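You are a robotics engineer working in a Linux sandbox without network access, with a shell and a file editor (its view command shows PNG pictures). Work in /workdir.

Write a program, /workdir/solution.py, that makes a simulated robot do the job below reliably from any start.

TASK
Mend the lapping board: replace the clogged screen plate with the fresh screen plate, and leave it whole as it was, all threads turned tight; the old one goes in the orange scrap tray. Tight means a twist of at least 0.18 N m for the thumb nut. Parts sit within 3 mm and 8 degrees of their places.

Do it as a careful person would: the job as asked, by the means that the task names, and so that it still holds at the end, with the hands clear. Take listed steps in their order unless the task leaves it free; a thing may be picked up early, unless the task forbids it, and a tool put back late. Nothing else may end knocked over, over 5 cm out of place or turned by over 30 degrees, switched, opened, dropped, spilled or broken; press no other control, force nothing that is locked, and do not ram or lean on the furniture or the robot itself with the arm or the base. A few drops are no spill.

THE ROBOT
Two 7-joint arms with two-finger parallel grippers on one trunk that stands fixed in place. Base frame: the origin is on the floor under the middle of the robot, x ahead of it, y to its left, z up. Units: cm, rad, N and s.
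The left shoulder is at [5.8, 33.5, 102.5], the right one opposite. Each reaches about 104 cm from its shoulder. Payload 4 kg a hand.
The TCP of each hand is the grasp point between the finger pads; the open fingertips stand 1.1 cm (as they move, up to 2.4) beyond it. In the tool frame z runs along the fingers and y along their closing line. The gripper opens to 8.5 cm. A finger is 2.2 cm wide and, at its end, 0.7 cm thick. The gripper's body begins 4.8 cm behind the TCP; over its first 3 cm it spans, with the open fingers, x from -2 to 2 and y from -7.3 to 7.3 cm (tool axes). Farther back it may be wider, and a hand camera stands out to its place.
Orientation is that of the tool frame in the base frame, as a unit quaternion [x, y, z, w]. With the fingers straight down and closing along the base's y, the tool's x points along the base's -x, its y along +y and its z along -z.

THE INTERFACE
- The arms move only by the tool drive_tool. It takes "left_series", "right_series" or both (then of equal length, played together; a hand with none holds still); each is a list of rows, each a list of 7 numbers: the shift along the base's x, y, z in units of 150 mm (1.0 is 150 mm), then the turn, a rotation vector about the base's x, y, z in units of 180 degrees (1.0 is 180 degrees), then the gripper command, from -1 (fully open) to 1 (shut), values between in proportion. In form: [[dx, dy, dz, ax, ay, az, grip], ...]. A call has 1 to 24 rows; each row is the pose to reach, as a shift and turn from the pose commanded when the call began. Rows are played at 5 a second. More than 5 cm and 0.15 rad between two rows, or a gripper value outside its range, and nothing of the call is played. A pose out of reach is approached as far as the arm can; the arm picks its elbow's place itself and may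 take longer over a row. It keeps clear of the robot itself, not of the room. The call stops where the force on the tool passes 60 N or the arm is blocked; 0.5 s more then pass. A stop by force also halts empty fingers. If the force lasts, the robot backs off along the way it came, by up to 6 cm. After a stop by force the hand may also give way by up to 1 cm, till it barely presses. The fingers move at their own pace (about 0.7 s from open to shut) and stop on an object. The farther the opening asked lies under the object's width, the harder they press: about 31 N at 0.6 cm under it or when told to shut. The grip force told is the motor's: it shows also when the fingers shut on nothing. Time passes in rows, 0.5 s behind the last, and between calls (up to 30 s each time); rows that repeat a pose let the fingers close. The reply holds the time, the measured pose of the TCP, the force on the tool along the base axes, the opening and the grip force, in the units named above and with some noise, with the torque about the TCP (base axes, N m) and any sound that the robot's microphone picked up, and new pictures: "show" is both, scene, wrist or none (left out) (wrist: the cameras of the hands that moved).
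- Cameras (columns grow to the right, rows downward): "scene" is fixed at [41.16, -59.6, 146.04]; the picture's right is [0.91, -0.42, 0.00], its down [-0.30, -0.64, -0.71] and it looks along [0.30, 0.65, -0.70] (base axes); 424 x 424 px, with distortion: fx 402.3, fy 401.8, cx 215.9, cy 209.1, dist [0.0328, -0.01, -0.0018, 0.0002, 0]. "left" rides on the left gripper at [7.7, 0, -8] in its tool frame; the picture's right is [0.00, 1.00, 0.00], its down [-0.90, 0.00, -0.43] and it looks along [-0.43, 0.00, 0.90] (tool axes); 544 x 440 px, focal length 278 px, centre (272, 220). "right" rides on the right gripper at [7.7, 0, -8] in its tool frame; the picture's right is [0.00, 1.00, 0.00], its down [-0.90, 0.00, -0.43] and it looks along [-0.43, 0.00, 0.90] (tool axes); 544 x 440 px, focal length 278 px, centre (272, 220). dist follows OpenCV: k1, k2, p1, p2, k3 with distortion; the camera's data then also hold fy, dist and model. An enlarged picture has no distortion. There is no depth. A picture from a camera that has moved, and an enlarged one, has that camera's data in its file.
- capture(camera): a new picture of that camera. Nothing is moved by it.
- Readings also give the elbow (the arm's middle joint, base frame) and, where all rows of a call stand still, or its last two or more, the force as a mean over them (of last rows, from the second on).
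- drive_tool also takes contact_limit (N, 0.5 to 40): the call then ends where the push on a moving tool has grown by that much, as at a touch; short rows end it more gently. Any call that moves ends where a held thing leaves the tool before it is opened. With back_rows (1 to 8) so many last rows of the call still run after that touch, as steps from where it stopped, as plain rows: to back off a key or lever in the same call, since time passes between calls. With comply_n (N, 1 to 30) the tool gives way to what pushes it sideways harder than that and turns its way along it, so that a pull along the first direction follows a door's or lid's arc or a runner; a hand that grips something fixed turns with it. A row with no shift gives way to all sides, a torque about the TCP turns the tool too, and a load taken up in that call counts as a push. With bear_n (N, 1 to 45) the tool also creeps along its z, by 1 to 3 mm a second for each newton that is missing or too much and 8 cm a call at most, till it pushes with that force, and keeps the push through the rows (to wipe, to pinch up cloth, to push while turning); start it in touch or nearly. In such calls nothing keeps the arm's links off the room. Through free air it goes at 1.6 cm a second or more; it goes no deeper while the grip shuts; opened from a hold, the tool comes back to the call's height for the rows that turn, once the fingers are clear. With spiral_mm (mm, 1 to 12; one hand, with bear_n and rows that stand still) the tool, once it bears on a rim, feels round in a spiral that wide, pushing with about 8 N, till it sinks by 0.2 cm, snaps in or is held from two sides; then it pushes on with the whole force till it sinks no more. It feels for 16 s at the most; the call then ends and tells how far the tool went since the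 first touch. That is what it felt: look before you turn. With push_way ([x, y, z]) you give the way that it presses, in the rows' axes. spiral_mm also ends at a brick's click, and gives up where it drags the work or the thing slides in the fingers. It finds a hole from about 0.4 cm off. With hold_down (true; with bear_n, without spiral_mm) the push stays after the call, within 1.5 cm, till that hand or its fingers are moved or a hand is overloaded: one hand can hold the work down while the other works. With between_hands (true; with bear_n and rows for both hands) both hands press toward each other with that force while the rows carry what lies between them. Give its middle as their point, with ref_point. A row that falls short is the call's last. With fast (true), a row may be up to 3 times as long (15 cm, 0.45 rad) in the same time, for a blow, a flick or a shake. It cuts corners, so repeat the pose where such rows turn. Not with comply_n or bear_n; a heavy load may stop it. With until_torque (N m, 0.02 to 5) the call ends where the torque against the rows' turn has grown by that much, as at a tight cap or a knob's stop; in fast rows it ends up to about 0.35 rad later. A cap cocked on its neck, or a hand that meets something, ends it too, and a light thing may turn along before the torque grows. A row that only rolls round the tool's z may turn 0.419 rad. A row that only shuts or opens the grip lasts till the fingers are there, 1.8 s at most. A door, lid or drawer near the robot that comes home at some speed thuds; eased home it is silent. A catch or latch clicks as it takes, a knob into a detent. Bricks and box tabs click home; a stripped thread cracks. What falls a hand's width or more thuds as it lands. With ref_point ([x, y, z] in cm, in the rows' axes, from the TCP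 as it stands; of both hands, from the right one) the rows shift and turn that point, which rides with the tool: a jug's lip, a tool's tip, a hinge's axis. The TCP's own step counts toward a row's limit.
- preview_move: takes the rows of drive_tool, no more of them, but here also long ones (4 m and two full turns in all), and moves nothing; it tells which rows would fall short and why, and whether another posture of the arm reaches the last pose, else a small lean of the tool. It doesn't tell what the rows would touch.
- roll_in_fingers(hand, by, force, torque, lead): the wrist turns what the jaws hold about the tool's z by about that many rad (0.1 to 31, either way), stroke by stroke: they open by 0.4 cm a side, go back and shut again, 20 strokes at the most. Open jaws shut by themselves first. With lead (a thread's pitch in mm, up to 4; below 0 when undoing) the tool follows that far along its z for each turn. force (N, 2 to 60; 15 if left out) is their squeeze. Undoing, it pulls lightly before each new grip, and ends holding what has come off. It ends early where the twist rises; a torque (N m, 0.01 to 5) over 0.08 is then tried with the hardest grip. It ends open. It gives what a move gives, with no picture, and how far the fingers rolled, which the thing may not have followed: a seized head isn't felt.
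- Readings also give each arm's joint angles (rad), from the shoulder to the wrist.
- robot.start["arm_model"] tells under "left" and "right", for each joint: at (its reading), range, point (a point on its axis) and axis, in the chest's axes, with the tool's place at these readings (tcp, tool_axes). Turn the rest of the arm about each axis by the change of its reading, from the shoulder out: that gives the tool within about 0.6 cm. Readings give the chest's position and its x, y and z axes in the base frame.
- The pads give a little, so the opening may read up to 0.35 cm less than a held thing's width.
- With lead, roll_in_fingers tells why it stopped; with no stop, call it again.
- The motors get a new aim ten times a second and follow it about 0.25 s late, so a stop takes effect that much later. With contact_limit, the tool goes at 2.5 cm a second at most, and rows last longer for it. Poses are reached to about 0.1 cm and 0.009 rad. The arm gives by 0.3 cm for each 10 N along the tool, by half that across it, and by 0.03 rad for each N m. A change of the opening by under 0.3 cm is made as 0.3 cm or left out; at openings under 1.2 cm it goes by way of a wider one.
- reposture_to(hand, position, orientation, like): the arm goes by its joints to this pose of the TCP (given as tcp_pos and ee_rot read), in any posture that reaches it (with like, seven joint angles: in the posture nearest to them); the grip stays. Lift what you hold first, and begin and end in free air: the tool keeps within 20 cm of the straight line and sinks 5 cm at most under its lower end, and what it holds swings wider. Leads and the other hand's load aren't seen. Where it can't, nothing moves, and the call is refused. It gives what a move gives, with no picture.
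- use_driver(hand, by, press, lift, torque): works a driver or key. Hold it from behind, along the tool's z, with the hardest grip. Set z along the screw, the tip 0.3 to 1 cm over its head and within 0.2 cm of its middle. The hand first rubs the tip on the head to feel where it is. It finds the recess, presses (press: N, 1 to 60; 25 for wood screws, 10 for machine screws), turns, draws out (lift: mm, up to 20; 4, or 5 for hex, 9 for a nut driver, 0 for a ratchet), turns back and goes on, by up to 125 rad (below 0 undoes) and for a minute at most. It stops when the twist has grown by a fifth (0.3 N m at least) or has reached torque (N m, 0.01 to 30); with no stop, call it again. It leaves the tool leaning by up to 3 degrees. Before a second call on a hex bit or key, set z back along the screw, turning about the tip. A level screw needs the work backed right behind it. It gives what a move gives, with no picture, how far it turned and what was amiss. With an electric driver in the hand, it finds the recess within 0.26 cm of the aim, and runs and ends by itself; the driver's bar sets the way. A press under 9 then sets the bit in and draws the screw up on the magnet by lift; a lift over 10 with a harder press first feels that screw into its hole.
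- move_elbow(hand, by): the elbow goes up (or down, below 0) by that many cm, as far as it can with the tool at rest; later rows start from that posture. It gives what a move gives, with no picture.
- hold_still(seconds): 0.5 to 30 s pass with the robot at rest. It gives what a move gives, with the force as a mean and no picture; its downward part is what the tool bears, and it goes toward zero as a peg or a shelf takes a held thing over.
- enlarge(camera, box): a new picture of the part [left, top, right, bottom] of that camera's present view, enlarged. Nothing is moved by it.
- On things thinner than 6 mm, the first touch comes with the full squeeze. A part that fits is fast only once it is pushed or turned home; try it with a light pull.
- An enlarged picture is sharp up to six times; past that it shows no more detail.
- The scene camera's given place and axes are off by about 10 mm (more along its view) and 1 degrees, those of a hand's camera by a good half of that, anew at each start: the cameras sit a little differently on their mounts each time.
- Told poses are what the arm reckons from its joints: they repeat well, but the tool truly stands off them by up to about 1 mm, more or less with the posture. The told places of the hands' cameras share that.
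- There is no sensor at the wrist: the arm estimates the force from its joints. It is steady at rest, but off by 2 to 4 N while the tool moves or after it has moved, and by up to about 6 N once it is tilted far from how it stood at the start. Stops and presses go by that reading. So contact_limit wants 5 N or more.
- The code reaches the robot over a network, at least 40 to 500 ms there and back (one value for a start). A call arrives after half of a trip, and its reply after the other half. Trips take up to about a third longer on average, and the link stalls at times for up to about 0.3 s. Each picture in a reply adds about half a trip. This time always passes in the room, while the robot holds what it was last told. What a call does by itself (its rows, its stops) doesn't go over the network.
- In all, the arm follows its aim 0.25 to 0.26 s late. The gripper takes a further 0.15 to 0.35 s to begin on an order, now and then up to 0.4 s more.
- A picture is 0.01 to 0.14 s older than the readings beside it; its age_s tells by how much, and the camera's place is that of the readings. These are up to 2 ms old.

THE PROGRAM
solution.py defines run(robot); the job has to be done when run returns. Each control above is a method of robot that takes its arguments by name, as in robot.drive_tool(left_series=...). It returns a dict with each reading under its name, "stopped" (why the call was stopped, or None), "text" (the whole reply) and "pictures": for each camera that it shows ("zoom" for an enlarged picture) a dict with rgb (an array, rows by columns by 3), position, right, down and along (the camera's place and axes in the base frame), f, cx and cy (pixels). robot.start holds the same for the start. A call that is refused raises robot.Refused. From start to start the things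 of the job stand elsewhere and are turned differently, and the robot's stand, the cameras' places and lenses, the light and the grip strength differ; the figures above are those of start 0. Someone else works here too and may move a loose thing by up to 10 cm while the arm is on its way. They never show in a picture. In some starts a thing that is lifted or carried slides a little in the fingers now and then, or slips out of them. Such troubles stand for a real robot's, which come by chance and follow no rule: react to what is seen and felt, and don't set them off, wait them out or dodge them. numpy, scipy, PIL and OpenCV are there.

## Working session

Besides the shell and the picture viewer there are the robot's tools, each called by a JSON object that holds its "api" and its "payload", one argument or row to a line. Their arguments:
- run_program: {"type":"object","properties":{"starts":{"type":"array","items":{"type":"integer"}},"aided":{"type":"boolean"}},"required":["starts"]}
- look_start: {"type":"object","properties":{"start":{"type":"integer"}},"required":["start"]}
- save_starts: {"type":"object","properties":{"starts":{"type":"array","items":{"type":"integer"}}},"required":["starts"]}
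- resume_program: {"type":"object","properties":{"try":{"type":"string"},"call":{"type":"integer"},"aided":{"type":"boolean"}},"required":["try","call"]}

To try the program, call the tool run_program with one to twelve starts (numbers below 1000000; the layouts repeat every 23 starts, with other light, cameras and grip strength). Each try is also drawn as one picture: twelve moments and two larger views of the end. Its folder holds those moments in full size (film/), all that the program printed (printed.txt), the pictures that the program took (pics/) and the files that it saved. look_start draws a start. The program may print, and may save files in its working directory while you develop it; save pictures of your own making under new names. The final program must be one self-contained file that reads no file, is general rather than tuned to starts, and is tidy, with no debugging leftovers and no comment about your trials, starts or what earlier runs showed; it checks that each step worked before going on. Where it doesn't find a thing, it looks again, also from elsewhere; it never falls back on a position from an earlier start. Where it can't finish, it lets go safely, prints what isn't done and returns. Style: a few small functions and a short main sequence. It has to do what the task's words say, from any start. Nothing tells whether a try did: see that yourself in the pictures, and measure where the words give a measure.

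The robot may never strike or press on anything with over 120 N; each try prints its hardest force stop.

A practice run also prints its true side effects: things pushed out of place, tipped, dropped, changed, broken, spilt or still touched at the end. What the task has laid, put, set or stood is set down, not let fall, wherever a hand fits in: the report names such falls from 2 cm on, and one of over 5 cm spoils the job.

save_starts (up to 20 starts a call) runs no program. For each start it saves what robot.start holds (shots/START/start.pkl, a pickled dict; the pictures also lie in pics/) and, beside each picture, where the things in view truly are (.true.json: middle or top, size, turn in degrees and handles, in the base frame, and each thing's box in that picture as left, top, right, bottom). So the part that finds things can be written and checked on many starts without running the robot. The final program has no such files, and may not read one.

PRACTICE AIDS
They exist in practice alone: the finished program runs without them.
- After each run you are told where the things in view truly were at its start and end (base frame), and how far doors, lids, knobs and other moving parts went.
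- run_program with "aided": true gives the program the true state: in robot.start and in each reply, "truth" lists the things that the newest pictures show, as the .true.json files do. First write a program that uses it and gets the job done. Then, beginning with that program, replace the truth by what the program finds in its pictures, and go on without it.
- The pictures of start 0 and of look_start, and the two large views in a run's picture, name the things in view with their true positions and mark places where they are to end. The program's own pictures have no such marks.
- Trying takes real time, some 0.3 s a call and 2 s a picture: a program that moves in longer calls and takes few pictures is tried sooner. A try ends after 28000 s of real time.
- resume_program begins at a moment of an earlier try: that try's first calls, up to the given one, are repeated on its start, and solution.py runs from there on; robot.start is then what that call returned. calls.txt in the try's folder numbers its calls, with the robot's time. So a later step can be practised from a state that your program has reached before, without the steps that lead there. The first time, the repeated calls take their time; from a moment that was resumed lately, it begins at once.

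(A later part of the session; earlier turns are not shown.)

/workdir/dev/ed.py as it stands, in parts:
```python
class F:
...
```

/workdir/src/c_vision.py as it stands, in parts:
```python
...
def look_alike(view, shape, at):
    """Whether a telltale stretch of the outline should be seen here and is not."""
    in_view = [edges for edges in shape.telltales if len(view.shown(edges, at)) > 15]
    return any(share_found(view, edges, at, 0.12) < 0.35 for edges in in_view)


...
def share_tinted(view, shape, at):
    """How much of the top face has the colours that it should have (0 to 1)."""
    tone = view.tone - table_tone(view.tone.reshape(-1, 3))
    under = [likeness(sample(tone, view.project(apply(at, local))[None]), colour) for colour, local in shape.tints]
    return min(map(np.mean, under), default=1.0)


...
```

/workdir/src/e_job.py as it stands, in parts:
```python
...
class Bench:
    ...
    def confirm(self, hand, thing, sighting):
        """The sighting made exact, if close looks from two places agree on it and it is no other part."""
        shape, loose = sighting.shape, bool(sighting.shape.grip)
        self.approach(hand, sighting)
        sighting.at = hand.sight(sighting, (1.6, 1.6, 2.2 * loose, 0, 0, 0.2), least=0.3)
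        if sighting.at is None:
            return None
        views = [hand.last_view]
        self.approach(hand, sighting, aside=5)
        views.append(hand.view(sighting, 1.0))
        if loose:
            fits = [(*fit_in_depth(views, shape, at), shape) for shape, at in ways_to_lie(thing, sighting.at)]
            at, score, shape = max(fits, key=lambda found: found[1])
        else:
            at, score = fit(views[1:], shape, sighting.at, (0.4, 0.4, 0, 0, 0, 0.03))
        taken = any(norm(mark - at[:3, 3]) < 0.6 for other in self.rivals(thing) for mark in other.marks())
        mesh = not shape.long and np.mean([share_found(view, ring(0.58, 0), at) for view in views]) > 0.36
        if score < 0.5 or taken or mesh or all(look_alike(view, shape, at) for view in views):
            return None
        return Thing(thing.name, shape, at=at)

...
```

```bash
cd /workdir && cat dev/t_deep.py dev/deepcases.py | head -150; cat dev/faults.py dev/x6.py; cat dev/build.sh; cat dev/wrap.py
```

```text
import sys,glob,pickle
exec(open('/workdir/dev/lib.py').read())
for f in sorted(glob.glob('/workdir/src/[d-e]_*.py')): exec(compile(open(f).read(),f,'exec'))
from multiprocessing import Pool
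cv2.setNumThreads(1)
def one(c):
    run,name,g,a,b,old=c
    v1,_,_=loadfit(run,a); v2,_,_=loadfit(run,b); _,s,d=loadfit(run,g); views=[v1,v2]
    kind=next((k for k,l in LIES.items() if s in l),s); t=Thing('x',kind)
    fits=[(*fit_in_depth(views,sh,at),sh) for sh,at in ways_to_lie(t,d['guess'])]
    at,score,shape=max(fits,key=lambda f:f[1]); nm=next(k for k,v in globals().items() if v is shape and k.isupper())
    m58,m72=(np.mean([share_found(v,ring(r,0),at) for v in views]) for r in (.58,.72))
    e=np.degrees(Rotation.from_matrix(at[:3,:3]).as_euler('ZYX'))
    return f"{run[1:3]}_{run[9:]} {g} old {old:.2f} -> {nm} {score:.2f} {np.round(at[:3,3],1).tolist()} p{e[1]:.0f} r{e[2]:.0f} "+(f"mesh {m58:.2f}/{m72:.2f} " if not shape.long else '')+(f"tint {share_tinted(v1,shape,at):.2f}/{share_tinted(v2,shape,at):.2f} " if shape.tints else '')+('alike ' if all(look_alike(v,shape,at) for v in views) else '')+(' '.join(f'{f[1]:.2f}' for f in fits) if len(fits)>1 else '')
cases=[c for c in pickle.load(open('/workdir/dev/deepcases.pkl','rb')) if any(k in c[1] for k in sys.argv[1:])]
with Pool(2) as p:
    for l in p.imap(one,cases): print(l.replace(', ',','),flush=True)
import glob,re,pickle
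cases=[]
for f in sorted(glob.glob('runs/02*_start*/log.txt')):
    run=f.split('/')[1]; L=open(f).read().split('\n'); last=None
    for i,l in enumerate(L):
        m=re.search(r' c(\d+)\s+fit(\d+) (\w+)\* ',l)
        if m and m.group(1)!=last:
            last=m.group(1); n=int(m.group(2))
            if re.search(r'fit%d %s\* '%(n+1,m.group(3)),L[i+1]) and re.search(r'fit%d %s 0'%(n+2,m.group(3)),L[i+2]):
                sc=max(float(x) for k in L[i:i+16] for x in re.findall(r'\* (0\.\d+)',k))
                cases.append((run,m.group(3),n,n+2,n+3,sc))
        m=re.search(r' c(\d+)\s+deep(\d+) (\w+) (0\.\d+)',l)
        if m and m.group(1)!=last:
            last=m.group(1); n=int(m.group(2)); cases.append((run,m.group(3),n,n-1,n,float(m.group(4))))
pickle.dump(cases,open('dev/deepcases.pkl','wb'))
import collections; print(len(cases),collections.Counter(c[1] for c in cases))

# ---- injected faults (dev only). DROPS: {(name, n-th take): (rise, (dx, dy))}; SKIPS: stack indices; BLIND: stack indices
_takes = {}
_fetch0, _take0, _feel0 = Bench.fetch, Hand.take, Hand.feel_to
def take(self, thing, hold):
    r = _take0(self, thing, hold)
    n = _takes[thing.name] = _takes.get(thing.name, 0) + 1
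    _S['drop'] = DROPS.get((thing.name, n))
    return r
def feel_to(self, z, force, beyond=0.0):
    if _S.get('drop') and self.load:
        (rise, side), _S['drop'] = _S['drop'], None
        print('NOTE fault: drop', self.load.name, rise, side)
        self.push(rise * UP, 10)
        if any(side): self.go(shifted(self.at, (*side, 0)))
        self.set_fingers(self.width + 0.7); self.drive([np.zeros(6)] * 3); self.set_fingers(0)
    return _feel0(self, z, force, beyond)
Hand.take, Hand.feel_to = take, feel_to
_put_on, _bed = put_on, Bench.bed_is_ready
def put_on(bench, part):
    k = bench.stack.index(part)
    if k in SHIFTS:
        d = SHIFTS.pop(k); print('NOTE fault: belief shifted', part.name, d); part.at = shifted(part.at, (d[0], d[1], 0)) @ pose(yaw=d[2])
    if k in SKIPS:
        SKIPS.remove(k); print('NOTE fault: skipped', part.name, k); part.seated = True; bench.follow_board(); return
    _put_on(bench, part)
def bed(self, hand, part):
    k = self.stack.index(part)
    if k in BLIND:
        BLIND.remove(k); return True
    return _bed(self, hand, part)
Bench.bed_is_ready = bed
# TUMBLES: {(name, n-th fetch): lie name}
import dataclasses
_fetches = {}
def fetch(self, thing, goal=None):
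    hand = _fetch0(self, thing, goal)
    n = _fetches[thing.name] = _fetches.get(thing.name, 0) + 1
    lie = globals().get('TUMBLES', {}).get((thing.name, n))
    if lie and thing.shape is thing.kind:
        print('NOTE fault: tumbling', thing.name, lie)
        lie, kind = globals()[lie], thing.kind
        thing.shape, thing.kind = dataclasses.replace(kind, edges=[kind.edges], proper=inv(lie.proper)), lie
        try:
            hand = self.turn_over(hand)
            self.set_down(hand, self.free_spot(hand, thing, hand.hold), 1.1)
        except Mishap as m:
            raise Trouble(f'injection failed: {m}')
        thing.shape = thing.kind = kind; thing.lost = True
        raise Mishap('injected tumble')
    return hand
Bench.fetch = fetch
DROPS, SHIFTS, SKIPS, BLIND = {}, {}, [], []
TUMBLES = {('thumb nut', 1): 'OVERTURNED_NUT', ('guide fence', 1): 'OVERTURNED_FENCE', ('guide fence', 3): 'FENCE_ON_EDGE'}
#!/bin/bash
# build.sh            -> clean solution;  build.sh dev [extra.py] -> with the logging wrapper
cd /workdir
cat src/[a-z]_*.py > clean.py
if [ "$1" = dev ]; then cat clean.py dev/wrap.py $2 > solution.py; else cp clean.py solution.py; fi
python3 -m py_compile solution.py && python3 -m pyflakes clean.py 2>/dev/null; wc -l clean.py


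# ================= development wrapper =================
import builtins, pickle, time, traceback, json
_log = open('log.txt', 'w')
_S = {'clock': 0, 'truth': None, 'n': 0, 'call': 0, 'fit': 0}
def print(*a): builtins.print(f"{_S['clock']:7.1f} c{_S['call']}", *a, file=_log, flush=True)
def _r(v, n=2): return np.round(np.asarray(v, float), n).tolist()
def _p(at):
    return f"{_r(at[:3,3])} {_r(np.degrees(Rotation.from_matrix(at[:3,:3]).as_euler('ZYX')),1)}"
_read = Hand.read
def read(self, reply):
    _S['clock'] = reply.get('clock', 0); _S['last'] = reply
    if reply.get('stopped'):
        print('   stop', self.side, reply[self.side + '_tcp_pos'], 'F', reply[self.side + '_wrist_force'], 'w', reply[self.side + '_gripper_width'], reply['stopped'].split(';')[0].replace('the force on the tool changed by as much as was asked', 'contact'))
    extra = [l for l in reply.get('text', '').split('\n') if l and not l.startswith(('clock', 'left_', 'right_', 'chest', 'stopped')) and 'joints allow' not in l]
    if extra and not reply.get('pictures'): print('   TEXT', extra)
    _S.setdefault('J' + self.side, []).append(reply[self.side + '_joint angles'])
    return _read(self, reply)
Hand.read = read
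def _truth(name, at):
    t = _S['truth'] or []
    t = t['things'] if isinstance(t, dict) else t
    c = [x for x in t if x['name'] == name and 'centre' in x]
    if not c: return ''
    x = min(c, key=lambda x: np.linalg.norm(np.array(x['centre'][:2]) - at[:2, 3]))
    return f"| true {x['centre']} yaw {x['yaw']} tilt {x['tilt']}"
_fit = fit
def fit(views, shape, guess, span):
    t0 = time.process_time(); at, score = _fit(views, shape, guess, span); _S['fit'] += 1; view = views[-1]
    name = next((k for k, v in globals().items() if v is shape), '?')
    tn = {'OVERTURNED_NUT': 'thumb nut', 'OVERTURNED_FENCE': 'guide fence', 'FENCE_ON_EDGE': 'guide fence', 'NUT': 'thumb nut', 'COLLAR': 'nylon collar', 'CLAMP': 'screen clamp', 'FENCE': 'guide fence', 'BOARD': 'lapping board', 'TRAY': 'scrap tray', 'OLD_PLATE': 'clogged screen plate', 'FRESH_PLATE': 'fresh screen plate'}.get(name)
    d = inv(guess) @ at
    if _S.get('deep'): return at, score
    print(f"  fit{_S['fit']} {name}{'*' * (len(views) - 1)} {score:.2f} {_p(at)} d={_r(d[:3,3])} {_r(np.degrees(rotvec(d)),1)}", _truth(tn, at))
    ok, jpg = cv2.imencode('.png', view.rgb)
    pickle.dump(dict(png=jpg, told=view.told, camera=view.camera, focal=view.focal, centre=view.centre, boxes=view.boxes, name=name, guess=guess, span=span, at=at, score=score, truth=_S['truth']), open(f"fit{_S['fit']:03d}.pkl", 'wb'))
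    return at, score
_deep = fit_in_depth
def fit_in_depth(views, shape, guess):
    _S['deep'] = True; t0 = time.process_time(); at, score = _deep(views, shape, guess); _S['deep'] = False
    name = next((k for k, v in globals().items() if v is shape), '?')
    for view in views:
        _S['fit'] += 1; ok, jpg = cv2.imencode('.png', view.rgb)
        pickle.dump(dict(png=jpg, told=view.told, camera=view.camera, focal=view.focal, centre=view.centre, boxes=view.boxes, name=name, guess=guess, at=at, score=score, truth=_S['truth']), open(f"fit{_S['fit']:03d}.pkl", 'wb'))
    print(f"  deep{_S['fit']} {name} {score:.2f} {_p(at)} {time.process_time() - t0:.1f}s", _truth({'NUT': 'thumb nut', 'FENCE': 'guide fence', 'CLAMP': 'screen clamp', 'COLLAR': 'nylon collar'}.get(name), at))
    return at, score
_search = search
def search(view, shape, z, area=WORKPLACE):
    t0 = time.process_time(); found = _search(view, shape, z, area); _S['n'] += 1
    name = next((k for k, v in globals().items() if v is shape), '?')
    print(f"  search{_S['n']} {name} z={z:.1f}", [(round(float(s), 2), _r(at[:2, 3], 1)) for s, at in found], f"{time.process_time()-t0:.1f}s")
    ok, jpg = cv2.imencode('.png', view.rgb)
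    pickle.dump(dict(png=jpg, told=view.told, camera=view.camera, focal=view.focal, centre=view.centre, boxes=view.boxes, name=name, z=z, area=area, at=found[0][1] if found else None, score=found[0][0] if found else 0, truth=_S['truth']), open(f"search{_S['n']:03d}.pkl", 'wb'))
    return found
def _trace(cls, name, after=None):
    f = getattr(cls, name)
    def g(self, *a, **k):
        print(name.upper(), [x.name if isinstance(x, Thing) else x.side if isinstance(x, Hand) else _p(x) if isinstance(x, np.ndarray) and x.shape == (4, 4) else x for x in a])
        r = f(self, *a, **k)
        if after: print('  ->', after(self, r))
        return r
    setattr(cls, name, g)
for _n in ('park', 'scrap', 'mount', 'unscrew', 'tighten', 'look_for', 'draw_near', 'stray_part', 'turn_over'): _trace(Bench, _n)
_trace(Hand, 'stand', lambda s, r: f"{s.side} {_p(s.at)} {s.joints}")
_trace(Bench, 'calibrate', lambda s, r: f"{_r(s.hand.correction[:3,3])} {_r(np.degrees(rotvec(s.hand.correction)))}")
_trace(Hand, 'let_go', lambda s, r: _p(s.at) + (f' {s.joints}' if s.at[2, 2] < 0.75 else ''))
_trace(Hand, 'take', lambda s, r: f"{s.side} {_p(s.at)} w {s.width} gf {_S['last'][s.side+'_grip_force']} stretch {s.stretch(s.at):.1f}")
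_study = Hand.study_load
def study_load(self):
    h = self.hold; _study(self)
    if h is not self.hold:
        d = inv(h) @ self.hold; print('SLID' if norm(d[:3, 3]) > 0.45 or norm(rotvec(d)) > 0.035 or not self.load.shape.long else 'seen', self.load.name, 'hand-frame', _r((self.hold - h)[:3, 3]), _r(np.degrees(rotvec(d)), 1))
Hand.study_load = study_load
_stroke = Hand.stroke
def stroke(self, *a, **k):
    r = _stroke(self, *a, **k); L = _S['last']
    print('   stroke', _r(self.coordinates(self.at)), 'w', self.width, 'F', L[self.side + '_wrist_force'], 'T', L[self.side + '_wrist_torque'], 'j7', L[self.side + '_joint angles'][6])
    return r
Hand.stroke = stroke
_plan = Bench.plan
def plan(self, thing, goal=None):
    t0 = time.process_time(); r = _plan(self, thing, goal); print('  plan', thing.name, r[0].side, _p(r[1]), f"{time.process_time()-t0:.1f}s"); return r
Bench.plan = plan
_free_spot = Bench.free_spot
def free_spot(self, hand, thing, hold):
    r = _free_spot(self, hand, thing, hold); print('  spot', thing.name, _p(r)); return r
Bench.free_spot = free_spot
class _Robot:
    def __init__(self, robot): self._r = robot; self.start = robot.start; self.Refused = robot.Refused
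    def __getattr__(self, name):
        def f(**k):
            _S['call'] += 1
            r = getattr(self._r, name)(**k)
            if r.get('truth') and r.get('pictures'): _S['truth'] = r['truth']
            return r
        return f
_persist = Bench.persist
def persist(self, failure, step, *a):
    r = _persist(self, failure, step, *a)
    state = dict(things=[(t.at, t.seated) for t in self.things], table=self.table, kept=[(k.name, k.at) for k in self.reserved[:1]], hand=self.hands.index(self.hand),
                 hands=[(h.correction, h.calibrated, h.opening, self.things.index(h.load) if h.load else None, (h.hold, h.bias)) for h in self.hands])
    pickle.dump(state, open(f"state{_S['call']:04d}.pkl", 'wb'))
    return r
Bench.persist = persist
def restore(bench, state):
    for t, (at, seated) in zip(bench.things, state['things']): t.at, t.seated = at, seated
    bench.table = state['table']; bench.reserved = [Thing(n, FENCE, at=k) for n, k in state['kept']]; bench.hand = bench.hands[state['hand']]
    for h, (c, ok, opening, load, hold) in zip(bench.hands, state['hands']):
        h.correction, h.calibrated, h.opening, h.load, (h.hold, h.bias) = c, ok, opening, None if load is None else bench.things[load], hold
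_run = run
def run(robot):
    try: _run(_Robot(robot))
    except Exception:
        print(traceback.format_exc()); raise
    for side in ('left', 'right'): print('joints', side, _r(np.min(_S['J' + side], 0)), _r(np.max(_S['J' + side], 0)))
    print('END', f'cpu {time.process_time():.0f}')
```

```bash
cd /workdir && PYTHONPATH=dev python3 - <<'E'
from ed import F
with F('src/e_job.py') as r:
    r("""        if score < 0.5 or taken or mesh or all(look_alike(view, shape, at) for view in views):
""","""        pale = loose and max(share_tinted(view, shape, at) for view in views) < 0.15
        if score < 0.5 or taken or mesh or pale or all(look_alike(view, shape, at) for view in views):
""")
E
OMP_NUM_THREADS=1 OPENBLAS_NUM_THREADS=1 timeout 560 python3 dev/t_deep.py CLAMP COLLAR > /tmp/deep_cc.txt 2>&1; cat /tmp/deep_cc.txt
```

```text
21_71 85 old 0.71 -> CLAMP 0.75 [52.5,0.9,75.2] p0 r0 mesh 0.01/0.01 
21_71 125 old 0.76 -> COLLAR 0.76 [64.6,34.5,74.7] p0 r0 mesh 0.01/0.01 
22_100 40 old 0.92 -> CLAMP 0.87 [58.1,-3.6,78.2] p0 r0 mesh 0.06/0.06 
22_100 103 old 0.85 -> CLAMP 0.89 [58.1,-3.6,78.2] p0 r0 mesh 0.09/0.06 
22_100 136 old 0.82 -> CLAMP 0.88 [58.1,-3.6,78.2] p0 r0 mesh 0.13/0.05 
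22_100 169 old 0.88 -> CLAMP 0.88 [58.1,-3.6,78.1] p0 r0 mesh 0.10/0.07 
22_100 202 old 0.73 -> CLAMP 0.88 [58.1,-3.6,78.3] p0 r0 mesh 0.09/0.06 
22_100 341 old 0.87 -> CLAMP 0.88 [58.1,-3.6,78.2] p0 r0 mesh 0.09/0.03 
22_100 361 old 0.90 -> CLAMP 0.89 [58.1,-3.5,78.1] p0 r0 mesh 0.13/0.05 
22_103 82 old 0.69 -> CLAMP 0.90 [70.0,20.9,78.1] p0 r0 mesh 0.17/0.12 
22_103 114 old 0.67 -> CLAMP 0.93 [69.9,20.9,78.2] p0 r0 mesh 0.11/0.10 
22_103 146 old 0.83 -> CLAMP 0.91 [70.0,20.9,78.2] p0 r0 mesh 0.20/0.12 
22_103 178 old 0.78 -> CLAMP 0.90 [69.9,20.9,78.1] p0 r0 mesh 0.17/0.08 
22_103 210 old 0.74 -> CLAMP 0.92 [69.9,20.9,78.2] p0 r0 mesh 0.17/0.09 
22_103 262 old 0.64 -> CLAMP 0.74 [63.7,1.8,78.2] p1 r-5 mesh 0.18/0.07 
22_103 294 old 0.74 -> CLAMP 0.91 [70.0,20.9,78.2] p0 r0 mesh 0.15/0.11 
22_103 326 old 0.79 -> CLAMP 0.92 [69.9,20.9,78.2] p0 r0 mesh 0.16/0.10 
22_103 358 old 0.69 -> CLAMP 0.92 [69.9,20.9,78.2] p0 r0 mesh 0.14/0.08 
22_103 390 old 0.62 -> CLAMP 0.91 [69.7,21.0,78.2] p0 r0 mesh 0.18/0.07 alike 
22_104 86 old 0.67 -> COLLAR 0.74 [62.6,34.1,74.7] p0 r0 mesh 0.01/0.01 
22_106 70 old 0.77 -> CLAMP 0.91 [51.7,-31.2,75.2] p0 r0 mesh 0.00/0.00 
22_106 143 old 0.70 -> CLAMP 0.82 [68.7,8.8,76.9] p-0 r-0 mesh 0.46/0.37 
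22_95 40 old 0.86 -> CLAMP 0.88 [65.4,-2.3,78.0] p0 r0 mesh 0.15/0.06 
22_95 102 old 0.80 -> CLAMP 0.89 [69.8,17.3,78.2] p0 r0 mesh 0.11/0.10 
22_95 122 old 0.76 -> CLAMP 0.90 [69.8,17.3,78.2] p0 r0 mesh 0.15/0.04 
22_95 154 old 0.81 -> CLAMP 0.89 [69.9,17.3,78.1] p0 r0 mesh 0.08/0.10 
22_95 186 old 0.70 -> CLAMP 0.89 [69.8,17.3,78.2] p0 r0 mesh 0.13/0.07 
22_95 218 old 0.78 -> CLAMP 0.89 [69.9,17.3,78.2] p0 r0 mesh 0.08/0.11 
22_95 250 old 0.79 -> CLAMP 0.88 [69.8,17.3,78.1] p0 r0 mesh 0.12/0.11 
22_95 282 old 0.80 -> CLAMP 0.88 [69.9,17.2,78.2] p0 r0 mesh 0.07/0.10 
22_95 314 old 0.79 -> CLAMP 0.90 [69.8,17.3,78.1] p0 r0 mesh 0.11/0.09 
22_95 346 old 0.78 -> CLAMP 0.90 [69.8,17.3,78.2] p0 r0 mesh 0.12/0.10 
22_95 378 old 0.86 -> CLAMP 0.89 [69.9,17.3,78.1] p0 r0 mesh 0.11/0.11 
22_95 410 old 0.83 -> CLAMP 0.90 [69.9,17.3,78.2] p0 r0 mesh 0.10/0.09 
22_97 83 old 0.79 -> CLAMP 0.81 [66.7,-12.2,78.2] p0 r0 mesh 0.07/0.07 
22_97 116 old 0.81 -> CLAMP 0.80 [66.8,-12.2,78.2] p0 r0 mesh 0.08/0.06 
22_97 149 old 0.73 -> CLAMP 0.81 [66.8,-12.2,78.3] p0 r0 mesh 0.10/0.06 
22_97 182 old 0.84 -> CLAMP 0.80 [66.7,-12.2,78.2] p0 r0 mesh 0.08/0.07 
22_97 215 old 0.80 -> CLAMP 0.80 [66.8,-12.2,78.2] p0 r0 mesh 0.17/0.07 
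22_97 248 old 0.82 -> CLAMP 0.82 [66.8,-12.2,78.2] p0 r0 mesh 0.08/0.07 
22_97 281 old 0.81 -> CLAMP 0.81 [66.7,-12.2,78.2] p0 r0 mesh 0.06/0.08 
22_97 314 old 0.83 -> CLAMP 0.81 [66.7,-12.2,78.2] p0 r0 mesh 0.07/0.08 
22_99 83 old 0.70 -> CLAMP 0.92 [66.3,9.8,78.2] p0 r0 mesh 0.10/0.10 
22_99 116 old 0.70 -> CLAMP 0.69 [66.2,9.8,78.5] p2 r-12 mesh 0.13/0.06 
22_99 149 old 0.73 -> CLAMP 0.94 [66.3,9.8,78.2] p0 r0 mesh 0.09/0.10 
22_99 182 old 0.56 -> CLAMP 0.93 [66.3,9.8,78.1] p0 r0 mesh 0.12/0.08 
22_99 215 old 0.65 -> CLAMP 0.93 [66.4,9.8,78.2] p0 r-0 mesh 0.09/0.12 
22_99 248 old 0.74 -> CLAMP 0.93 [66.2,9.9,78.2] p0 r0 mesh 0.12/0.08 
22_99 281 old 0.81 -> CLAMP 0.94 [66.3,9.9,78.2] p0 r0 mesh 0.14/0.08 
22_99 314 old 0.60 -> CLAMP 0.89 [66.4,9.8,78.2] p-0 r-1 mesh 0.09/0.09 
22_99 347 old 0.69 -> CLAMP 0.94 [66.3,9.9,78.1] p0 r0 mesh 0.12/0.11 
22_99 380 old 0.72 -> CLAMP 0.92 [66.3,9.9,78.2] p-0 r-0 mesh 0.11/0.07 
23_118 40 old 0.80 -> CLAMP 0.86 [65.6,-2.4,78.2] p0 r0 mesh 0.14/0.03 
23_118 90 old 0.88 -> CLAMP 0.91 [76.6,-5.8,75.1] p0 r0 mesh 0.00/0.00 
23_122 62 old 0.92 -> CLAMP 0.90 [52.3,33.0,75.0] p0 r0 mesh 0.01/0.01 
23_126 106 old 0.50 -> COLLAR 0.75 [54.2,6.5,74.7] p0 r0 mesh 0.00/0.00 
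24_129 4 old 0.67 -> CLAMP 0.65 [70.5,7.7,78.1] p0 r0 mesh 0.00/0.01 
25_140 66 old 0.96 -> CLAMP 0.94 [77.2,30.5,75.1] p0 r0 mesh 0.03/0.03 
25_140 93 old 0.73 -> CLAMP 0.86 [71.8,-5.9,75.2] p0 r0 mesh 0.00/0.00 
25_142 128 old 0.33 -> CLAMP 0.38 [69.6,27.8,79.5] p0 r0 mesh 0.04/0.04 alike 
25_143 86 old 0.44 -> COLLAR 0.76 [53.3,15.5,74.8] p0 r0 mesh 0.01/0.01 
25_143 103 old 0.67 -> COLLAR 0.76 [53.3,15.5,74.8] p0 r0 mesh 0.01/0.01 
25_147 86 old 0.69 -> COLLAR 0.78 [56.3,23.3,74.8] p0 r0 mesh 0.01/0.01 
25_147 103 old 0.62 -> COLLAR 0.76 [56.3,23.3,74.7] p0 r0 mesh 0.01/0.01 
27_179 118 old 0.74 -> CLAMP 0.80 [54.0,20.1,75.1] p-0 r-1 mesh 0.03/0.03 
27_179 154 old 0.76 -> CLAMP 0.81 [54.5,28.4,75.2] p0 r0 mesh 0.04/0.04 
29_123 1029 old 0.74 -> COLLAR 0.77 [58.0,-3.5,79.7] p0 r0 mesh 0.09/0.04 
```

```bash
cd /workdir && OMP_NUM_THREADS=1 OPENBLAS_NUM_THREADS=1 timeout 560 python3 dev/t_deep.py NUT > /tmp/deep_n.txt 2>&1; cat /tmp/deep_n.txt
```

```text
23_114 114 old 0.25 -> NUT 0.28 [63.1,0.8,75.4] p7 r32 mesh 0.19/0.15 0.28 0.23
23_114 131 old 0.60 -> NUT 0.61 [51.6,-10.8,75.5] p0 r0 mesh 0.04/0.04 0.61 0.29
27_179 15 old 0.51 -> OVERTURNED_NUT 0.82 [63.4,-12.5,75.5] p0 r0 mesh 0.03/0.08 0.50 0.82
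27_179 32 old 0.25 -> NUT 0.32 [66.4,-7.4,78.9] p16 r-26 mesh 0.17/0.09 0.32 0.20
27_179 49 old 0.53 -> OVERTURNED_NUT 0.82 [63.3,-12.4,75.5] p0 r0 mesh 0.03/0.09 0.54 0.82
27_179 69 old 0.55 -> OVERTURNED_NUT 0.82 [57.5,-32.3,75.4] p0 r0 mesh 0.03/0.06 0.52 0.82
28_123 42 old 0.33 -> NUT 0.33 [58.1,-3.6,81.3] p34 r32 mesh 0.18/0.14 0.33 0.28
28_123 95 old 0.44 -> OVERTURNED_NUT 0.45 [56.4,23.9,77.7] p0 r0 mesh 0.32/0.38 0.36 0.45
28_123 149 old 0.35 -> NUT 0.39 [70.9,22.8,76.8] p0 r0 mesh 0.27/0.40 0.39 0.32
28_123 202 old 0.28 -> NUT 0.28 [55.0,9.6,75.5] p0 r0 mesh 0.06/0.19 0.28 0.24
28_123 255 old 0.34 -> NUT 0.31 [58.1,-3.1,78.6] p0 r0 mesh 0.15/0.03 0.31 0.25
28_123 308 old 0.26 -> NUT 0.29 [55.0,9.3,75.4] p-37 r-7 mesh 0.16/0.19 0.29 0.23
28_123 361 old 0.28 -> NUT 0.29 [58.1,-3.6,79.9] p0 r0 mesh 0.14/0.05 0.29 0.21
29_123 43 old 0.58 -> OVERTURNED_NUT 0.83 [52.5,-12.0,75.2] p0 r0 mesh 0.03/0.05 0.53 0.83
```

```bash
cd /workdir && sed -i 's/for view in views\]) > 0.36/for view in views]) > 0.25/' src/e_job.py && grep -n "> 0.25$" src/e_job.py; cat dev/x6.py dev/faults.py > dev/x.py; dev/build.sh dev dev/x.py; cat dev/brief.sh
```

```text
250:        mesh = not shape.long and np.mean([share_found(view, ring(0.58, 0), at) for view in views]) > 0.25
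1351 clean.py
#!/bin/bash
# brief.sh run_dir... : only the unusual lines of a log
for d in "$@"; do echo "== $d"; grep -E "Trying|Not finished|Traceback|Error|LOOK_FOR|TEXT|SLID|END|NOTE|mended" $d/log.txt | grep -v "fingers rolled" | cut -c1-${W:-170} | sed 's/stopped in row/row/; s/ (left hand)//; s/ (right hand)//'; done
```

{"api": "run_program", "payload": {
  "starts": [150,177],
  "aided": true
}}

```text
start 150: the program ran to its end; ended at 1235 s after 472 calls; force stops 0; side effects: none; picture: runs/030_start150/film.png
truly, at the start (base frame, cm): lapping board middle [71.5, 11.4, 77.5], turned -107.0 degrees; fresh screen plate middle [77.6, 37.7, 75.6], turned -17.0 degrees; guide fence middle [71.5, 11.4, 78.0], turned -107.0 degrees; screen clamp middle [74.5, 20.9, 77.6], turned -107.0 degrees; nylon collar middle [74.5, 20.9, 79.4], turned -107.0 degrees; screen clamp middle [68.6, 1.8, 77.6], turned -107.0 degrees; nylon collar middle [68.6, 1.8, 79.4], turned -107.0 degrees; thumb nut middle [74.5, 20.9, 80.5], turned -107.0 degrees; thumb nut middle [68.6, 1.8, 80.5], turned -107.0 degrees; clogged screen plate middle [71.5, 11.4, 76.6], turned -107.0 degrees; orange scrap tray top [69.5, -20.0, 74.4], turned -90.0 degrees; scrap tray middle [69.5, -20.0, 75.4], turned -90.0 degrees
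truly, at the end (base frame, cm): lapping board middle [71.5, 11.4, 77.5], turned -107.0 degrees; fresh screen plate middle [71.5, 11.3, 76.6], turned -107.0 degrees; guide fence middle [57.1, 5.9, 74.5], turned 75.0 degrees; screen clamp middle [74.5, 21.0, 77.6], turned -107.0 degrees; nylon collar middle [64.6, 32.5, 74.4], turned -112.0 degrees; screen clamp middle [68.5, 1.7, 77.6], turned -107.0 degrees; nylon collar middle [67.9, -7.4, 74.4], turned -89.0 degrees; thumb nut middle [70.5, 30.5, 74.7], turned 23.0 degrees; thumb nut middle [61.4, -7.9, 74.7], turned 162.0 degrees; clogged screen plate middle [69.5, -19.8, 74.8], turned -180.0 degrees; orange scrap tray top [69.6, -20.0, 74.4], turned -90.0 degrees; wax band pattern middle [64.9, -42.9, 76.3], turned -90.0 degrees; wax band pattern middle [64.9, -38.7, 76.3], turned -90.0 degrees; wax signet pattern middle [69.5, -42.9, 76.4], turned -90.0 degrees; wax signet pattern middle [69.5, -38.7, 76.4], turned -90.0 degrees; wax signet pattern middle [69.5, -47.1, 76.4], turned -90.0 degrees

start 177: the program ran to its end; ended at 1164 s after 494 calls; force stops 0; side effects: none; picture: runs/030_start177/film.png
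truly, at the start (base frame, cm): lapping board middle [72.7, 6.8, 77.5], turned -98.0 degrees; fresh screen plate middle [74.3, 33.8, 75.6], turned -8.0 degrees; guide fence middle [72.7, 6.8, 78.0], turned -98.0 degrees; screen clamp middle [74.0, 16.7, 77.6], turned -98.0 degrees; nylon collar middle [74.0, 16.7, 79.4], turned -98.0 degrees; screen clamp middle [71.4, -3.1, 77.6], turned -98.0 degrees; nylon collar middle [71.4, -3.1, 79.4], turned -98.0 degrees; thumb nut middle [74.0, 16.7, 80.5], turned -98.0 degrees; thumb nut middle [71.4, -3.1, 80.5], turned -98.0 degrees; clogged screen plate middle [72.7, 6.8, 76.6], turned -98.0 degrees; orange scrap tray top [69.5, -20.0, 74.4], turned -90.0 degrees; wax band pattern middle [64.9, -38.7, 76.3], turned -90.0 degrees; scrap tray middle [69.5, -20.0, 75.4], turned -90.0 degrees; wax signet pattern middle [69.5, -38.7, 76.4], turned -90.0 degrees; wax band pattern middle [64.9, -42.9, 76.3], turned -90.0 degrees; wax signet pattern middle [69.5, -42.9, 76.4], turned -90.0 degrees
truly, at the end (base frame, cm): lapping board middle [71.7, 6.7, 77.5], turned -102.0 degrees; fresh screen plate middle [68.4, 21.6, 75.4], turned 0.0 degrees; guide fence middle [58.2, 8.0, 74.5], turned 90.0 degrees; screen clamp middle [53.5, 26.0, 74.6], turned -90.0 degrees; nylon collar middle [59.5, 26.0, 74.4], turned -98.0 degrees; screen clamp middle [66.5, -10.0, 74.6], turned -15.0 degrees; nylon collar middle [60.0, -8.0, 74.4], turned -120.0 degrees; thumb nut middle [66.0, 25.8, 74.7], turned 85.0 degrees; thumb nut middle [53.6, -9.0, 74.7], turned 5.0 degrees; clogged screen plate middle [69.4, -20.1, 74.8], turned -180.0 degrees; orange scrap tray top [69.6, -20.0, 74.4], turned -90.0 degrees; wax band pattern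 middle [64.9, -42.9, 76.3], turned -90.0 degrees; wax band pattern middle [64.9, -38.7, 76.3], turned -90.0 degrees; wax band pattern middle [64.9, -47.1, 76.3], turned -90.0 degrees; wax band pattern middle [64.9, -51.3, 76.3], turned -90.0 degrees; wax signet pattern middle [69.5, -42.9, 76.4], turned -90.0 degrees
```

```bash
cd /workdir; dev/brief.sh runs/030_start*
```

```text
== runs/030_start150
  211.8 c60 NOTE fault: tumbling thumb nut OVERTURNED_NUT
  280.4 c87 Trying again: injected tumble.
  280.4 c87 LOOK_FOR ['thumb nut']
  317.8 c101 Trying again: the thumb nut has left the fingers.
  319.5 c102 LOOK_FOR ['thumb nut']
  641.7 c223 Trying again: the guide fence has left the fingers.
  643.3 c224 LOOK_FOR ['guide fence']
  724.1 c246 NOTE fault: tumbling guide fence OVERTURNED_FENCE
  789.5 c273 Trying again: injected tumble.
  789.5 c273 LOOK_FOR ['guide fence']
  912.2 c310 SLID guide fence hand-frame [0.06, 0.02, -0.5] [-0.0, -4.2, -0.1]
 1227.3 c470 Not finished: the guide fence is out of reach. Not on the board: guide fence, nylon collar, thumb nut, nylon collar, thumb nut.
 1234.3 c472 END cpu 147
== runs/030_start177
   99.3 c47 LOOK_FOR ['lapping board']
  246.2 c84 NOTE fault: tumbling thumb nut OVERTURNED_NUT
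  315.3 c112 Trying again: injected tumble.
  315.3 c112 LOOK_FOR ['thumb nut']
  643.3 c250 NOTE fault: tumbling guide fence OVERTURNED_FENCE
  708.1 c278 Trying again: injected tumble.
  708.1 c278 LOOK_FOR ['guide fence']
  818.3 c316 SLID guide fence hand-frame [0.03, -0.02, -0.2] [0.0, 2.2, -0.3]
  937.0 c382 SLID clogged screen plate hand-frame [0.3, 0.01, -0.62] [-0.0, 2.2, -0.3]
  978.7 c402 Trying again: the fresh screen plate has left the fingers.
  979.9 c403 LOOK_FOR ['fresh screen plate']
 1018.4 c420 Trying again: the fresh screen plate would not come up.
 1033.3 c429 Trying again: the fingers met something above the fresh screen plate.
 1049.9 c438 Trying again: the fingers met something above the fresh screen plate.
 1049.9 c438 LOOK_FOR ['fresh screen plate']
 1081.8 c453 Trying again: the fingers met something above the fresh screen plate.
 1097.1 c462 Trying again: the fingers met something above the fresh screen plate.
 1111.6 c470 Trying again: the fingers met something above the fresh screen plate.
 1111.6 c470 LOOK_FOR ['fresh screen plate']
 1157.6 c491 Trying again: the fingers met something above the fresh screen plate.
 1157.6 c491 Not finished: a fresh screen plate is not on the board. Not on the board: fresh screen plate, screen clamp, screen clamp, guide fence, nylon collar, thumb nu
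 1163.4 c494 END cpu 128
```

```bash
cd /workdir && cat dev/part.sh; W=190 dev/part.sh runs/030_start150 640 990 | grep -v "^ *[0-9.]* c[0-9]* *search" | head -120
```

```text
#!/bin/bash
# part.sh run t0 t1
grep -v -E "  stroke|LET_GO${X:+|$X}" /workdir/runs/$1/log.txt | awk -v a=$2 -v b=$3 '$1>=a && $1<=b' | sed 's/ | true/ |/; s/stopped in row/row/; s/ (left hand)//; s/ (right hand)//; s/-0\.0\([],]\)/0\1/g; s/\([[ ]\)0\.0\([],]\)/\10\2/g; s/, /,/g' | cut -c1-${W:-170}grep: /workdir/runs/runs/030_start150/log.txt: No such file or directory
```

```bash
cd /workdir && W=190 dev/part.sh runs/030_start177 955 1165 | head -120
```

```text
grep: /workdir/runs/runs/030_start177/log.txt: No such file or directory
```

```bash
cd /workdir && W=170 dev/part.sh 030_start150 640 960 | grep -v " search" | head -120; echo ....;  W=170 dev/part.sh 030_start150 1200 1240
```

```text
  641.7 c223    stop right [74.15,11.72,84.41] F [1.7,-1.3,-1.0] w 0.0 row 12: the held thing left the tool
  641.7 c223 Trying again: the guide fence has left the fingers.
  643.3 c224   -> [74.15,11.72,84.39] [-107.1,34.6,-0.1]
  643.3 c224 LOOK_FOR ['guide fence']
  662.7 c231   fit147 OVERTURNED_FENCE 0.52 [71.2,10.79,78.67] [-107.2,0,0] d=[0.5,-0.28,2.27] [0,0,-0.4] | [71.5,11.3,78.0] yaw -107.0 tilt 0
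  665.4 c233   deep173 FENCE 0.76 [71.46,11.31,78.91] [-107.3,0,0] 6.6s | [71.5,11.3,78.0] yaw -107.0 tilt 0
  665.4 c233   deep199 FENCE 0.51 [75.6,9.92,79.2] [72.5,-1.2,-6.7] 7.3s | [71.5,11.3,78.0] yaw -107.0 tilt 0
  665.4 c233   deep225 OVERTURNED_FENCE 0.57 [71.68,11.25,80.01] [-106.6,0,0] 6.7s 
  665.4 c233   deep251 OVERTURNED_FENCE 0.47 [73.72,10.61,80.05] [72.9,0,-1.5] 6.7s 
  665.4 c233   deep277 FENCE_ON_EDGE 0.58 [73.41,11.25,77.55] [-107.1,-0.5,9.2] 7.3s 
  665.4 c233   deep303 FENCE_ON_EDGE 0.67 [77.18,7.77,80.42] [72.9,0.3,28.9] 6.6s 
  665.4 c233 PARK ['guide fence']
  665.4 c233   plan guide fence right [3.32,2.2,1.01] [180.0,-20.1,0] 0.0s
  706.5 c237   fit304 BOARD 0.74 [71.82,11.61,75.2] [-107.4,0,0] d=[-0.32,-0.03,0] [0,0,-0.1] | [71.5,11.4,77.5] yaw -107.0 tilt 0
  706.5 c238   fit305 FENCE 0.82 [71.73,11.38,79.0] [-107.4,0,0] d=[0.24,-0.02,0] [0,0,0] | [71.5,11.3,78.0] yaw -107.0 tilt 0
  719.6 c244 TAKE ['guide fence','[2.75,2.2,-2.07] [180.0,-20.1,0]']
  719.6 c245   fit306 FENCE 0.74 [71.69,11.36,78.95] [-107.3,0.3,-0.1] d=[0.04,-0.03,-0.07] [0,0,0.3] | [71.5,11.3,78.1] yaw -107.0 tilt 0
  719.6 c245   -> right [72.84,7.58,80.0] [72.4,-20.4,0.1] w 1.2 gf 34.4 stretch 71.2
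  724.1 c246 NOTE fault: tumbling guide fence OVERTURNED_FENCE
  724.1 c246 TURN_OVER ['right']
  724.1 c246 STAND ['[60.74,-14.18,96.74] [-14.0,-44.1,99.9]']
  726.9 c247   -> right [60.72,-14.22,96.73] [90.2,0.2,-0.2] [0.611,0.74,0.593,1.11,-0.391,1.395,-1.646]
  731.4 c248 STAND ['[64.31,14.18,100.31] [-166.0,44.1,99.9]']
  734.9 c249   -> left [64.25,14.14,100.3] [90.2,-0.2,-0.1] [0.248,0.798,-0.18,0.808,0.133,1.545,1.19]
  741.6 c252   fit307 ? 0.80 [62.71,-0.71,101.95] [-166.2,44.2,-80.2] d=[0.03,-0.04,-0.03] [0,0.1,0] 
  741.6 c252 seen guide fence hand-frame [-0.04,0.04,-0.02] [0,0.1,0]
  753.2 c258   -> [62.18,-2.32,98.27] [-14.1,-44.0,99.7] [-0.042,1.089,-0.073,1.555,-1.703,1.564,-1.281]
  753.2 c258 TAKE ['guide fence','[2.5,2.2,-0.88] [-180.0,0,0]']
  753.2 c259   fit308 OVERTURNED_FENCE 0.82 [62.31,0.7,101.64] [16.4,-43.7,-101.7] d=[-0.27,0,-0.47] [0,-1.7,0] | [62.5,0.2,101.7] yaw -166.0 tilt 83
  753.2 c259   -> left [65.63,2.5,101.83] [-165.9,44.0,100.1] w 1.2 gf 34.6 stretch 56.2
  755.3 c260   -> [62.18,-2.32,98.23] [-14.1,-44.0,99.7] [-0.042,1.089,-0.073,1.555,-1.703,1.564,-1.281]
  757.2 c261 STAND ['[60.63,-14.14,96.77] [-14.3,-44.0,100.2]']
  762.0 c262   -> right [60.67,-14.12,96.81] [90.1,-0.1,0.1] [0.607,0.742,0.593,1.103,-0.394,1.403,-1.646]
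  768.4 c264 STAND ['[65.63,2.5,101.83] [-165.9,44.0,100.1]']
  772.9 c265   -> left [64.32,3.13,101.8] [89.8,-0.1,-0.2] [0.457,0.972,-0.087,0.393,0.075,1.775,1.084]
  772.9 c265   spot guide fence [56.0,9.0,75.9] [-82.5,0,0]
  775.5 c267   fit309 OVERTURNED_FENCE 0.85 [55.95,9.3,83.93] [-82.4,-1.1,-0.2] d=[-0.25,0,-0.29] [0,-1.2,0.1] | [56.0,9.2,83.2] yaw 98.0 tilt 180
  775.5 c267 seen guide fence hand-frame [0.25,0,-0.29] [0,-1.2,0.1]
  788.0 c272    stop left [58.52,6.47,76.81] F [0.6,2.6,1.5] w 1.2 row 23: contact
  789.5 c273   -> [58.5,6.45,76.81] [97.5,-0.9,-0.4]
  789.5 c273 Trying again: injected tumble.
  789.5 c273 LOOK_FOR ['guide fence']
  802.9 c278   fit310 OVERTURNED_FENCE 0.80 [55.97,8.74,75.77] [-82.7,0,0] d=[0.11,0.06,-0.63] [0,0,-1.0] | [56.0,8.8,74.9] yaw 98.0 tilt 180
  805.6 c280   deep336 FENCE 0.00 [55.97,8.74,75.77] [-82.7,0,0] 6.2s | [56.0,8.8,74.9] yaw 98.0 tilt 180
  805.6 c280   deep362 FENCE 0.40 [60.47,8.39,75.87] [97.6,0,0] 7.6s | [56.0,8.8,74.9] yaw 98.0 tilt 180
  805.6 c280   deep388 OVERTURNED_FENCE 0.79 [55.98,8.75,75.77] [-82.4,0,0] 5.6s 
  805.6 c280   deep414 OVERTURNED_FENCE 0.41 [60.34,9.32,75.78] [97.6,0,0] 5.5s 
  805.6 c280   deep440 FENCE_ON_EDGE 0.36 [56.52,10.38,76.54] [-82.5,0,-49.5] 6.2s 
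  805.6 c280   deep466 FENCE_ON_EDGE 0.38 [59.65,9.34,77.44] [97.6,3.9,-43.4] 5.9s 
  805.6 c280 PARK ['guide fence']
  805.6 c280   plan guide fence left [2.5,2.2,0.88] [180.0,0,0] 0.0s
  839.3 c282   fit467 OVERTURNED_FENCE 0.77 [55.95,8.79,75.77] [-82.4,0,0] d=[-0.05,-0.02,0] [0,0,0] | [56.0,8.8,74.9] yaw 98.0 tilt 180
  853.1 c288 TAKE ['guide fence','[2.56,2.2,-0.88] [-180.0,0,0]']
  853.1 c289   fit468 OVERTURNED_FENCE 0.85 [55.91,8.87,75.71] [-82.2,-0.9,-0.1] d=[-0.09,0.01,-0.08] [0,-1.3,-0.1] | [55.9,8.8,75.0] yaw 98.0 tilt 180
  853.1 c289   -> left [58.44,6.54,76.65] [97.9,-0.3,0.1] w 1.2 gf 34.8 stretch 59.5
  859.1 c290 TURN_OVER ['left']
  859.1 c290 STAND ['[62.21,13.83,98.21] [0,-45.0,-90.0]']
  866.9 c292   -> left [62.2,13.79,98.17] [-89.8,0.1,0.1] [0.592,0.777,0.618,0.997,-0.419,1.478,-1.655]
  871.2 c293 STAND ['[65.79,-13.83,101.79] [-180.0,45.0,-90.0]']
  874.8 c294   -> right [65.78,-13.77,101.82] [-89.9,-0.2,0.1] [0.319,0.843,0.023,0.654,-0.01,1.644,1.269]
  881.2 c297   fit469 OVERTURNED_FENCE 0.78 [65.57,0.84,98.57] [178.3,45.1,89.0] d=[-0.07,0.04,-0.04] [0,-1.1,-0.2] | [65.6,-0.1,98.5] yaw -3.0 tilt 91
  881.2 c297 seen guide fence hand-frame [0.07,-0.04,-0.04] [0,-1.1,-0.2]
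  890.0 c301   -> [62.16,1.77,98.21] [-0.3,-45.3,-90.1] [0.01,1.066,0.014,1.405,-1.578,1.583,-1.452]
  890.0 c301 TAKE ['guide fence','[2.5,2.2,-0.88] [-180.0,0,0]']
  890.0 c302   fit470 FENCE 0.81 [65.63,-0.73,98.43] [-5.5,-44.8,93.6] d=[-0.04,-0.03,-0.42] [0,-2.8,-0.1] | [65.4,-0.1,98.6] yaw -3.0 tilt 91
  890.0 c302   -> right [65.82,-2.06,101.79] [178.4,45.1,-90.8] w 1.2 gf 34.6 stretch 59.5
  892.4 c303   -> [62.15,1.77,98.23] [-0.3,-45.3,-90.1] [0.01,1.066,0.014,1.405,-1.578,1.583,-1.452]
  894.6 c304 STAND ['[62.22,13.83,98.23] [-0.3,-45.3,-90.1]']
  898.9 c305   -> left [62.25,13.79,98.26] [-90.3,-0.1,0.1] [0.586,0.775,0.609,0.991,-0.414,1.48,-1.649]
  905.3 c307 STAND ['[65.82,-2.06,101.79] [178.4,45.1,-90.8]']
  909.6 c308   -> right [64.1,-2.92,101.86] [-90.6,0.1,-0.4] [0.485,0.977,0.059,0.374,-0.056,1.796,1.098]
  909.6 c308   spot guide fence [57.0,6.0,75.9] [75.0,0,0]
  912.2 c310   fit471 FENCE 0.81 [57.01,5.98,83.7] [75.1,-4.4,0] d=[-0.06,-0.02,-0.5] [0,-4.2,-0.1] | [56.9,6.0,82.8] yaw 75.0 tilt 5
  912.2 c310 SLID guide fence hand-frame [0.06,0.02,-0.5] [0,-4.2,-0.1]
  920.4 c312    stop right [55.56,9.19,77.06] F [-0.6,-1.5,0.4] w 1.2 row 23: contact
  922.1 c313   -> [55.55,9.09,77.03] [-104.8,-4.2,0.2]
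  925.5 c316   fit472 FENCE 0.77 [57.45,5.86,75.44] [75.1,0,14.0] d=[-0.09,-0.04,0] [0,0,-0.1] | [57.1,5.9,74.5] yaw 75.0 tilt 14
  925.5 c316 PARK ['screen clamp']
  925.5 c316   plan screen clamp right [-0.46,0,1.44] [180.0,11.5,0] 0.0s
  930.4 c318   fit473 BOARD 0.76 [71.71,11.31,75.2] [-107.3,0,0] d=[0.31,-0.02,0] [0,0,0.1] | [71.5,11.4,77.5] yaw -107.0 tilt 0
  930.4 c319   fit474 CLAMP 0.90 [68.77,1.75,78.2] [-17.5,0,0] d=[0.04,0,0] [0,0,-0.2] | [68.6,1.8,77.6] yaw -107.0 tilt 0
  944.1 c325 TAKE ['screen clamp','[-0.12,0,-1.56] [-180.0,11.5,0]']
  944.1 c326   fit475 CLAMP 0.62 [68.8,1.68,78.27] [-17.2,0.4,-0.4] d=[0.06,-0.03,0.08] [0,0.2,0.3] | [68.6,1.8,77.6] yaw -107.0 tilt 0
  944.1 c326   -> right [68.35,1.86,79.7] [162.6,11.3,0.4] w 2.81 gf 34.7 stretch 68.4
  948.6 c327   spot screen clamp [74.0,-8.5,75.2] [22.5,0,0]
  951.2 c329   fit476 CLAMP 0.62 [74.0,-8.5,83.37] [22.5,1.6,0.2] d=[-0.04,-0.01,-0.12] [0,1.9,0] | [73.9,-8.4,82.9] yaw -67.0 tilt 1
....
 1202.7 c454 TAKE ['screen clamp','[-0.18,0,-1.56] [-180.0,11.5,0]']
 1202.7 c455   fit506 CLAMP 0.65 [74.03,-8.52,75.17] [22.8,-0.1,-0.2] d=[0.01,-0.03,-0.03] [0,-0.1,0.1] | [73.9,-8.5,74.6] yaw -67.0 tilt 0
 1202.7 c455   -> right [73.55,-8.68,76.69] [-157.2,11.6,0.2] w 2.81 gf 34.8 stretch 66.1
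 1211.1 c458   fit507 BOARD 0.77 [71.71,11.32,75.2] [-107.4,0,0] d=[-0.18,0.22,0] [0,0,-0.3] | [71.5,11.4,77.5] yaw -107.0 tilt 0
 1211.1 c459   fit508 STUD 0.81 [68.69,1.74,81.0] [-17.4,0,0] d=[-0.02,-0.05,0] [0,0,0] 
 1211.1 c460   fit509 FRESH_PLATE 0.82 [71.63,11.25,77.0] [-107.5,0,0] d=[0.09,-0.06,0] [0,0,-0.1] | [71.5,11.3,76.6] yaw -107.0 tilt 0
 1215.0 c462   fit510 CLAMP 0.69 [68.7,1.61,83.65] [-17.5,-0.3,-0.2] d=[0.04,-0.04,0.08] [0,-0.1,0] | [68.5,1.7,83.0] yaw -107.0 tilt 0
 1221.3 c464    stop right [68.25,1.94,79.7] F [0.7,-2.0,1.1] w 2.81 row 16: contact
 1223.9 c466   -> [68.17,1.74,79.73] [162.7,11.4,-0.1]
 1227.3 c469   fit511 BOARD 0.76 [71.71,11.45,75.2] [-107.2,0,0] d=[-0.18,-0.03,0] [0,0,0.1] | [71.5,11.4,77.5] yaw -107.0 tilt 0
 1227.3 c470   fit512 CLAMP 0.92 [68.63,1.7,78.2] [-17.2,0,0] d=[-0.05,-0.23,0] [0,0,0.1] | [68.5,1.7,77.6] yaw -107.0 tilt 0
 1227.3 c470 MOUNT ['guide fence']
 1227.3 c470 Not finished: the guide fence is out of reach. Not on the board: guide fence,nylon collar,thumb nut,nylon collar,thumb nut.
 1234.3 c472 joints left [-0.8,0.09,-1.12,0.39,-1.62,0.74,-2.57] [0.74,1.32,1.13,1.95,1.06,1.78,2.82]
 1234.3 c472 joints right [-0.45,0.15,-0.59,0.37,-1.7,0.15,-2.15] [0.9,1.25,0.62,1.86,0.16,1.8,2.53]
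 1234.3 c472 END cpu 147
```

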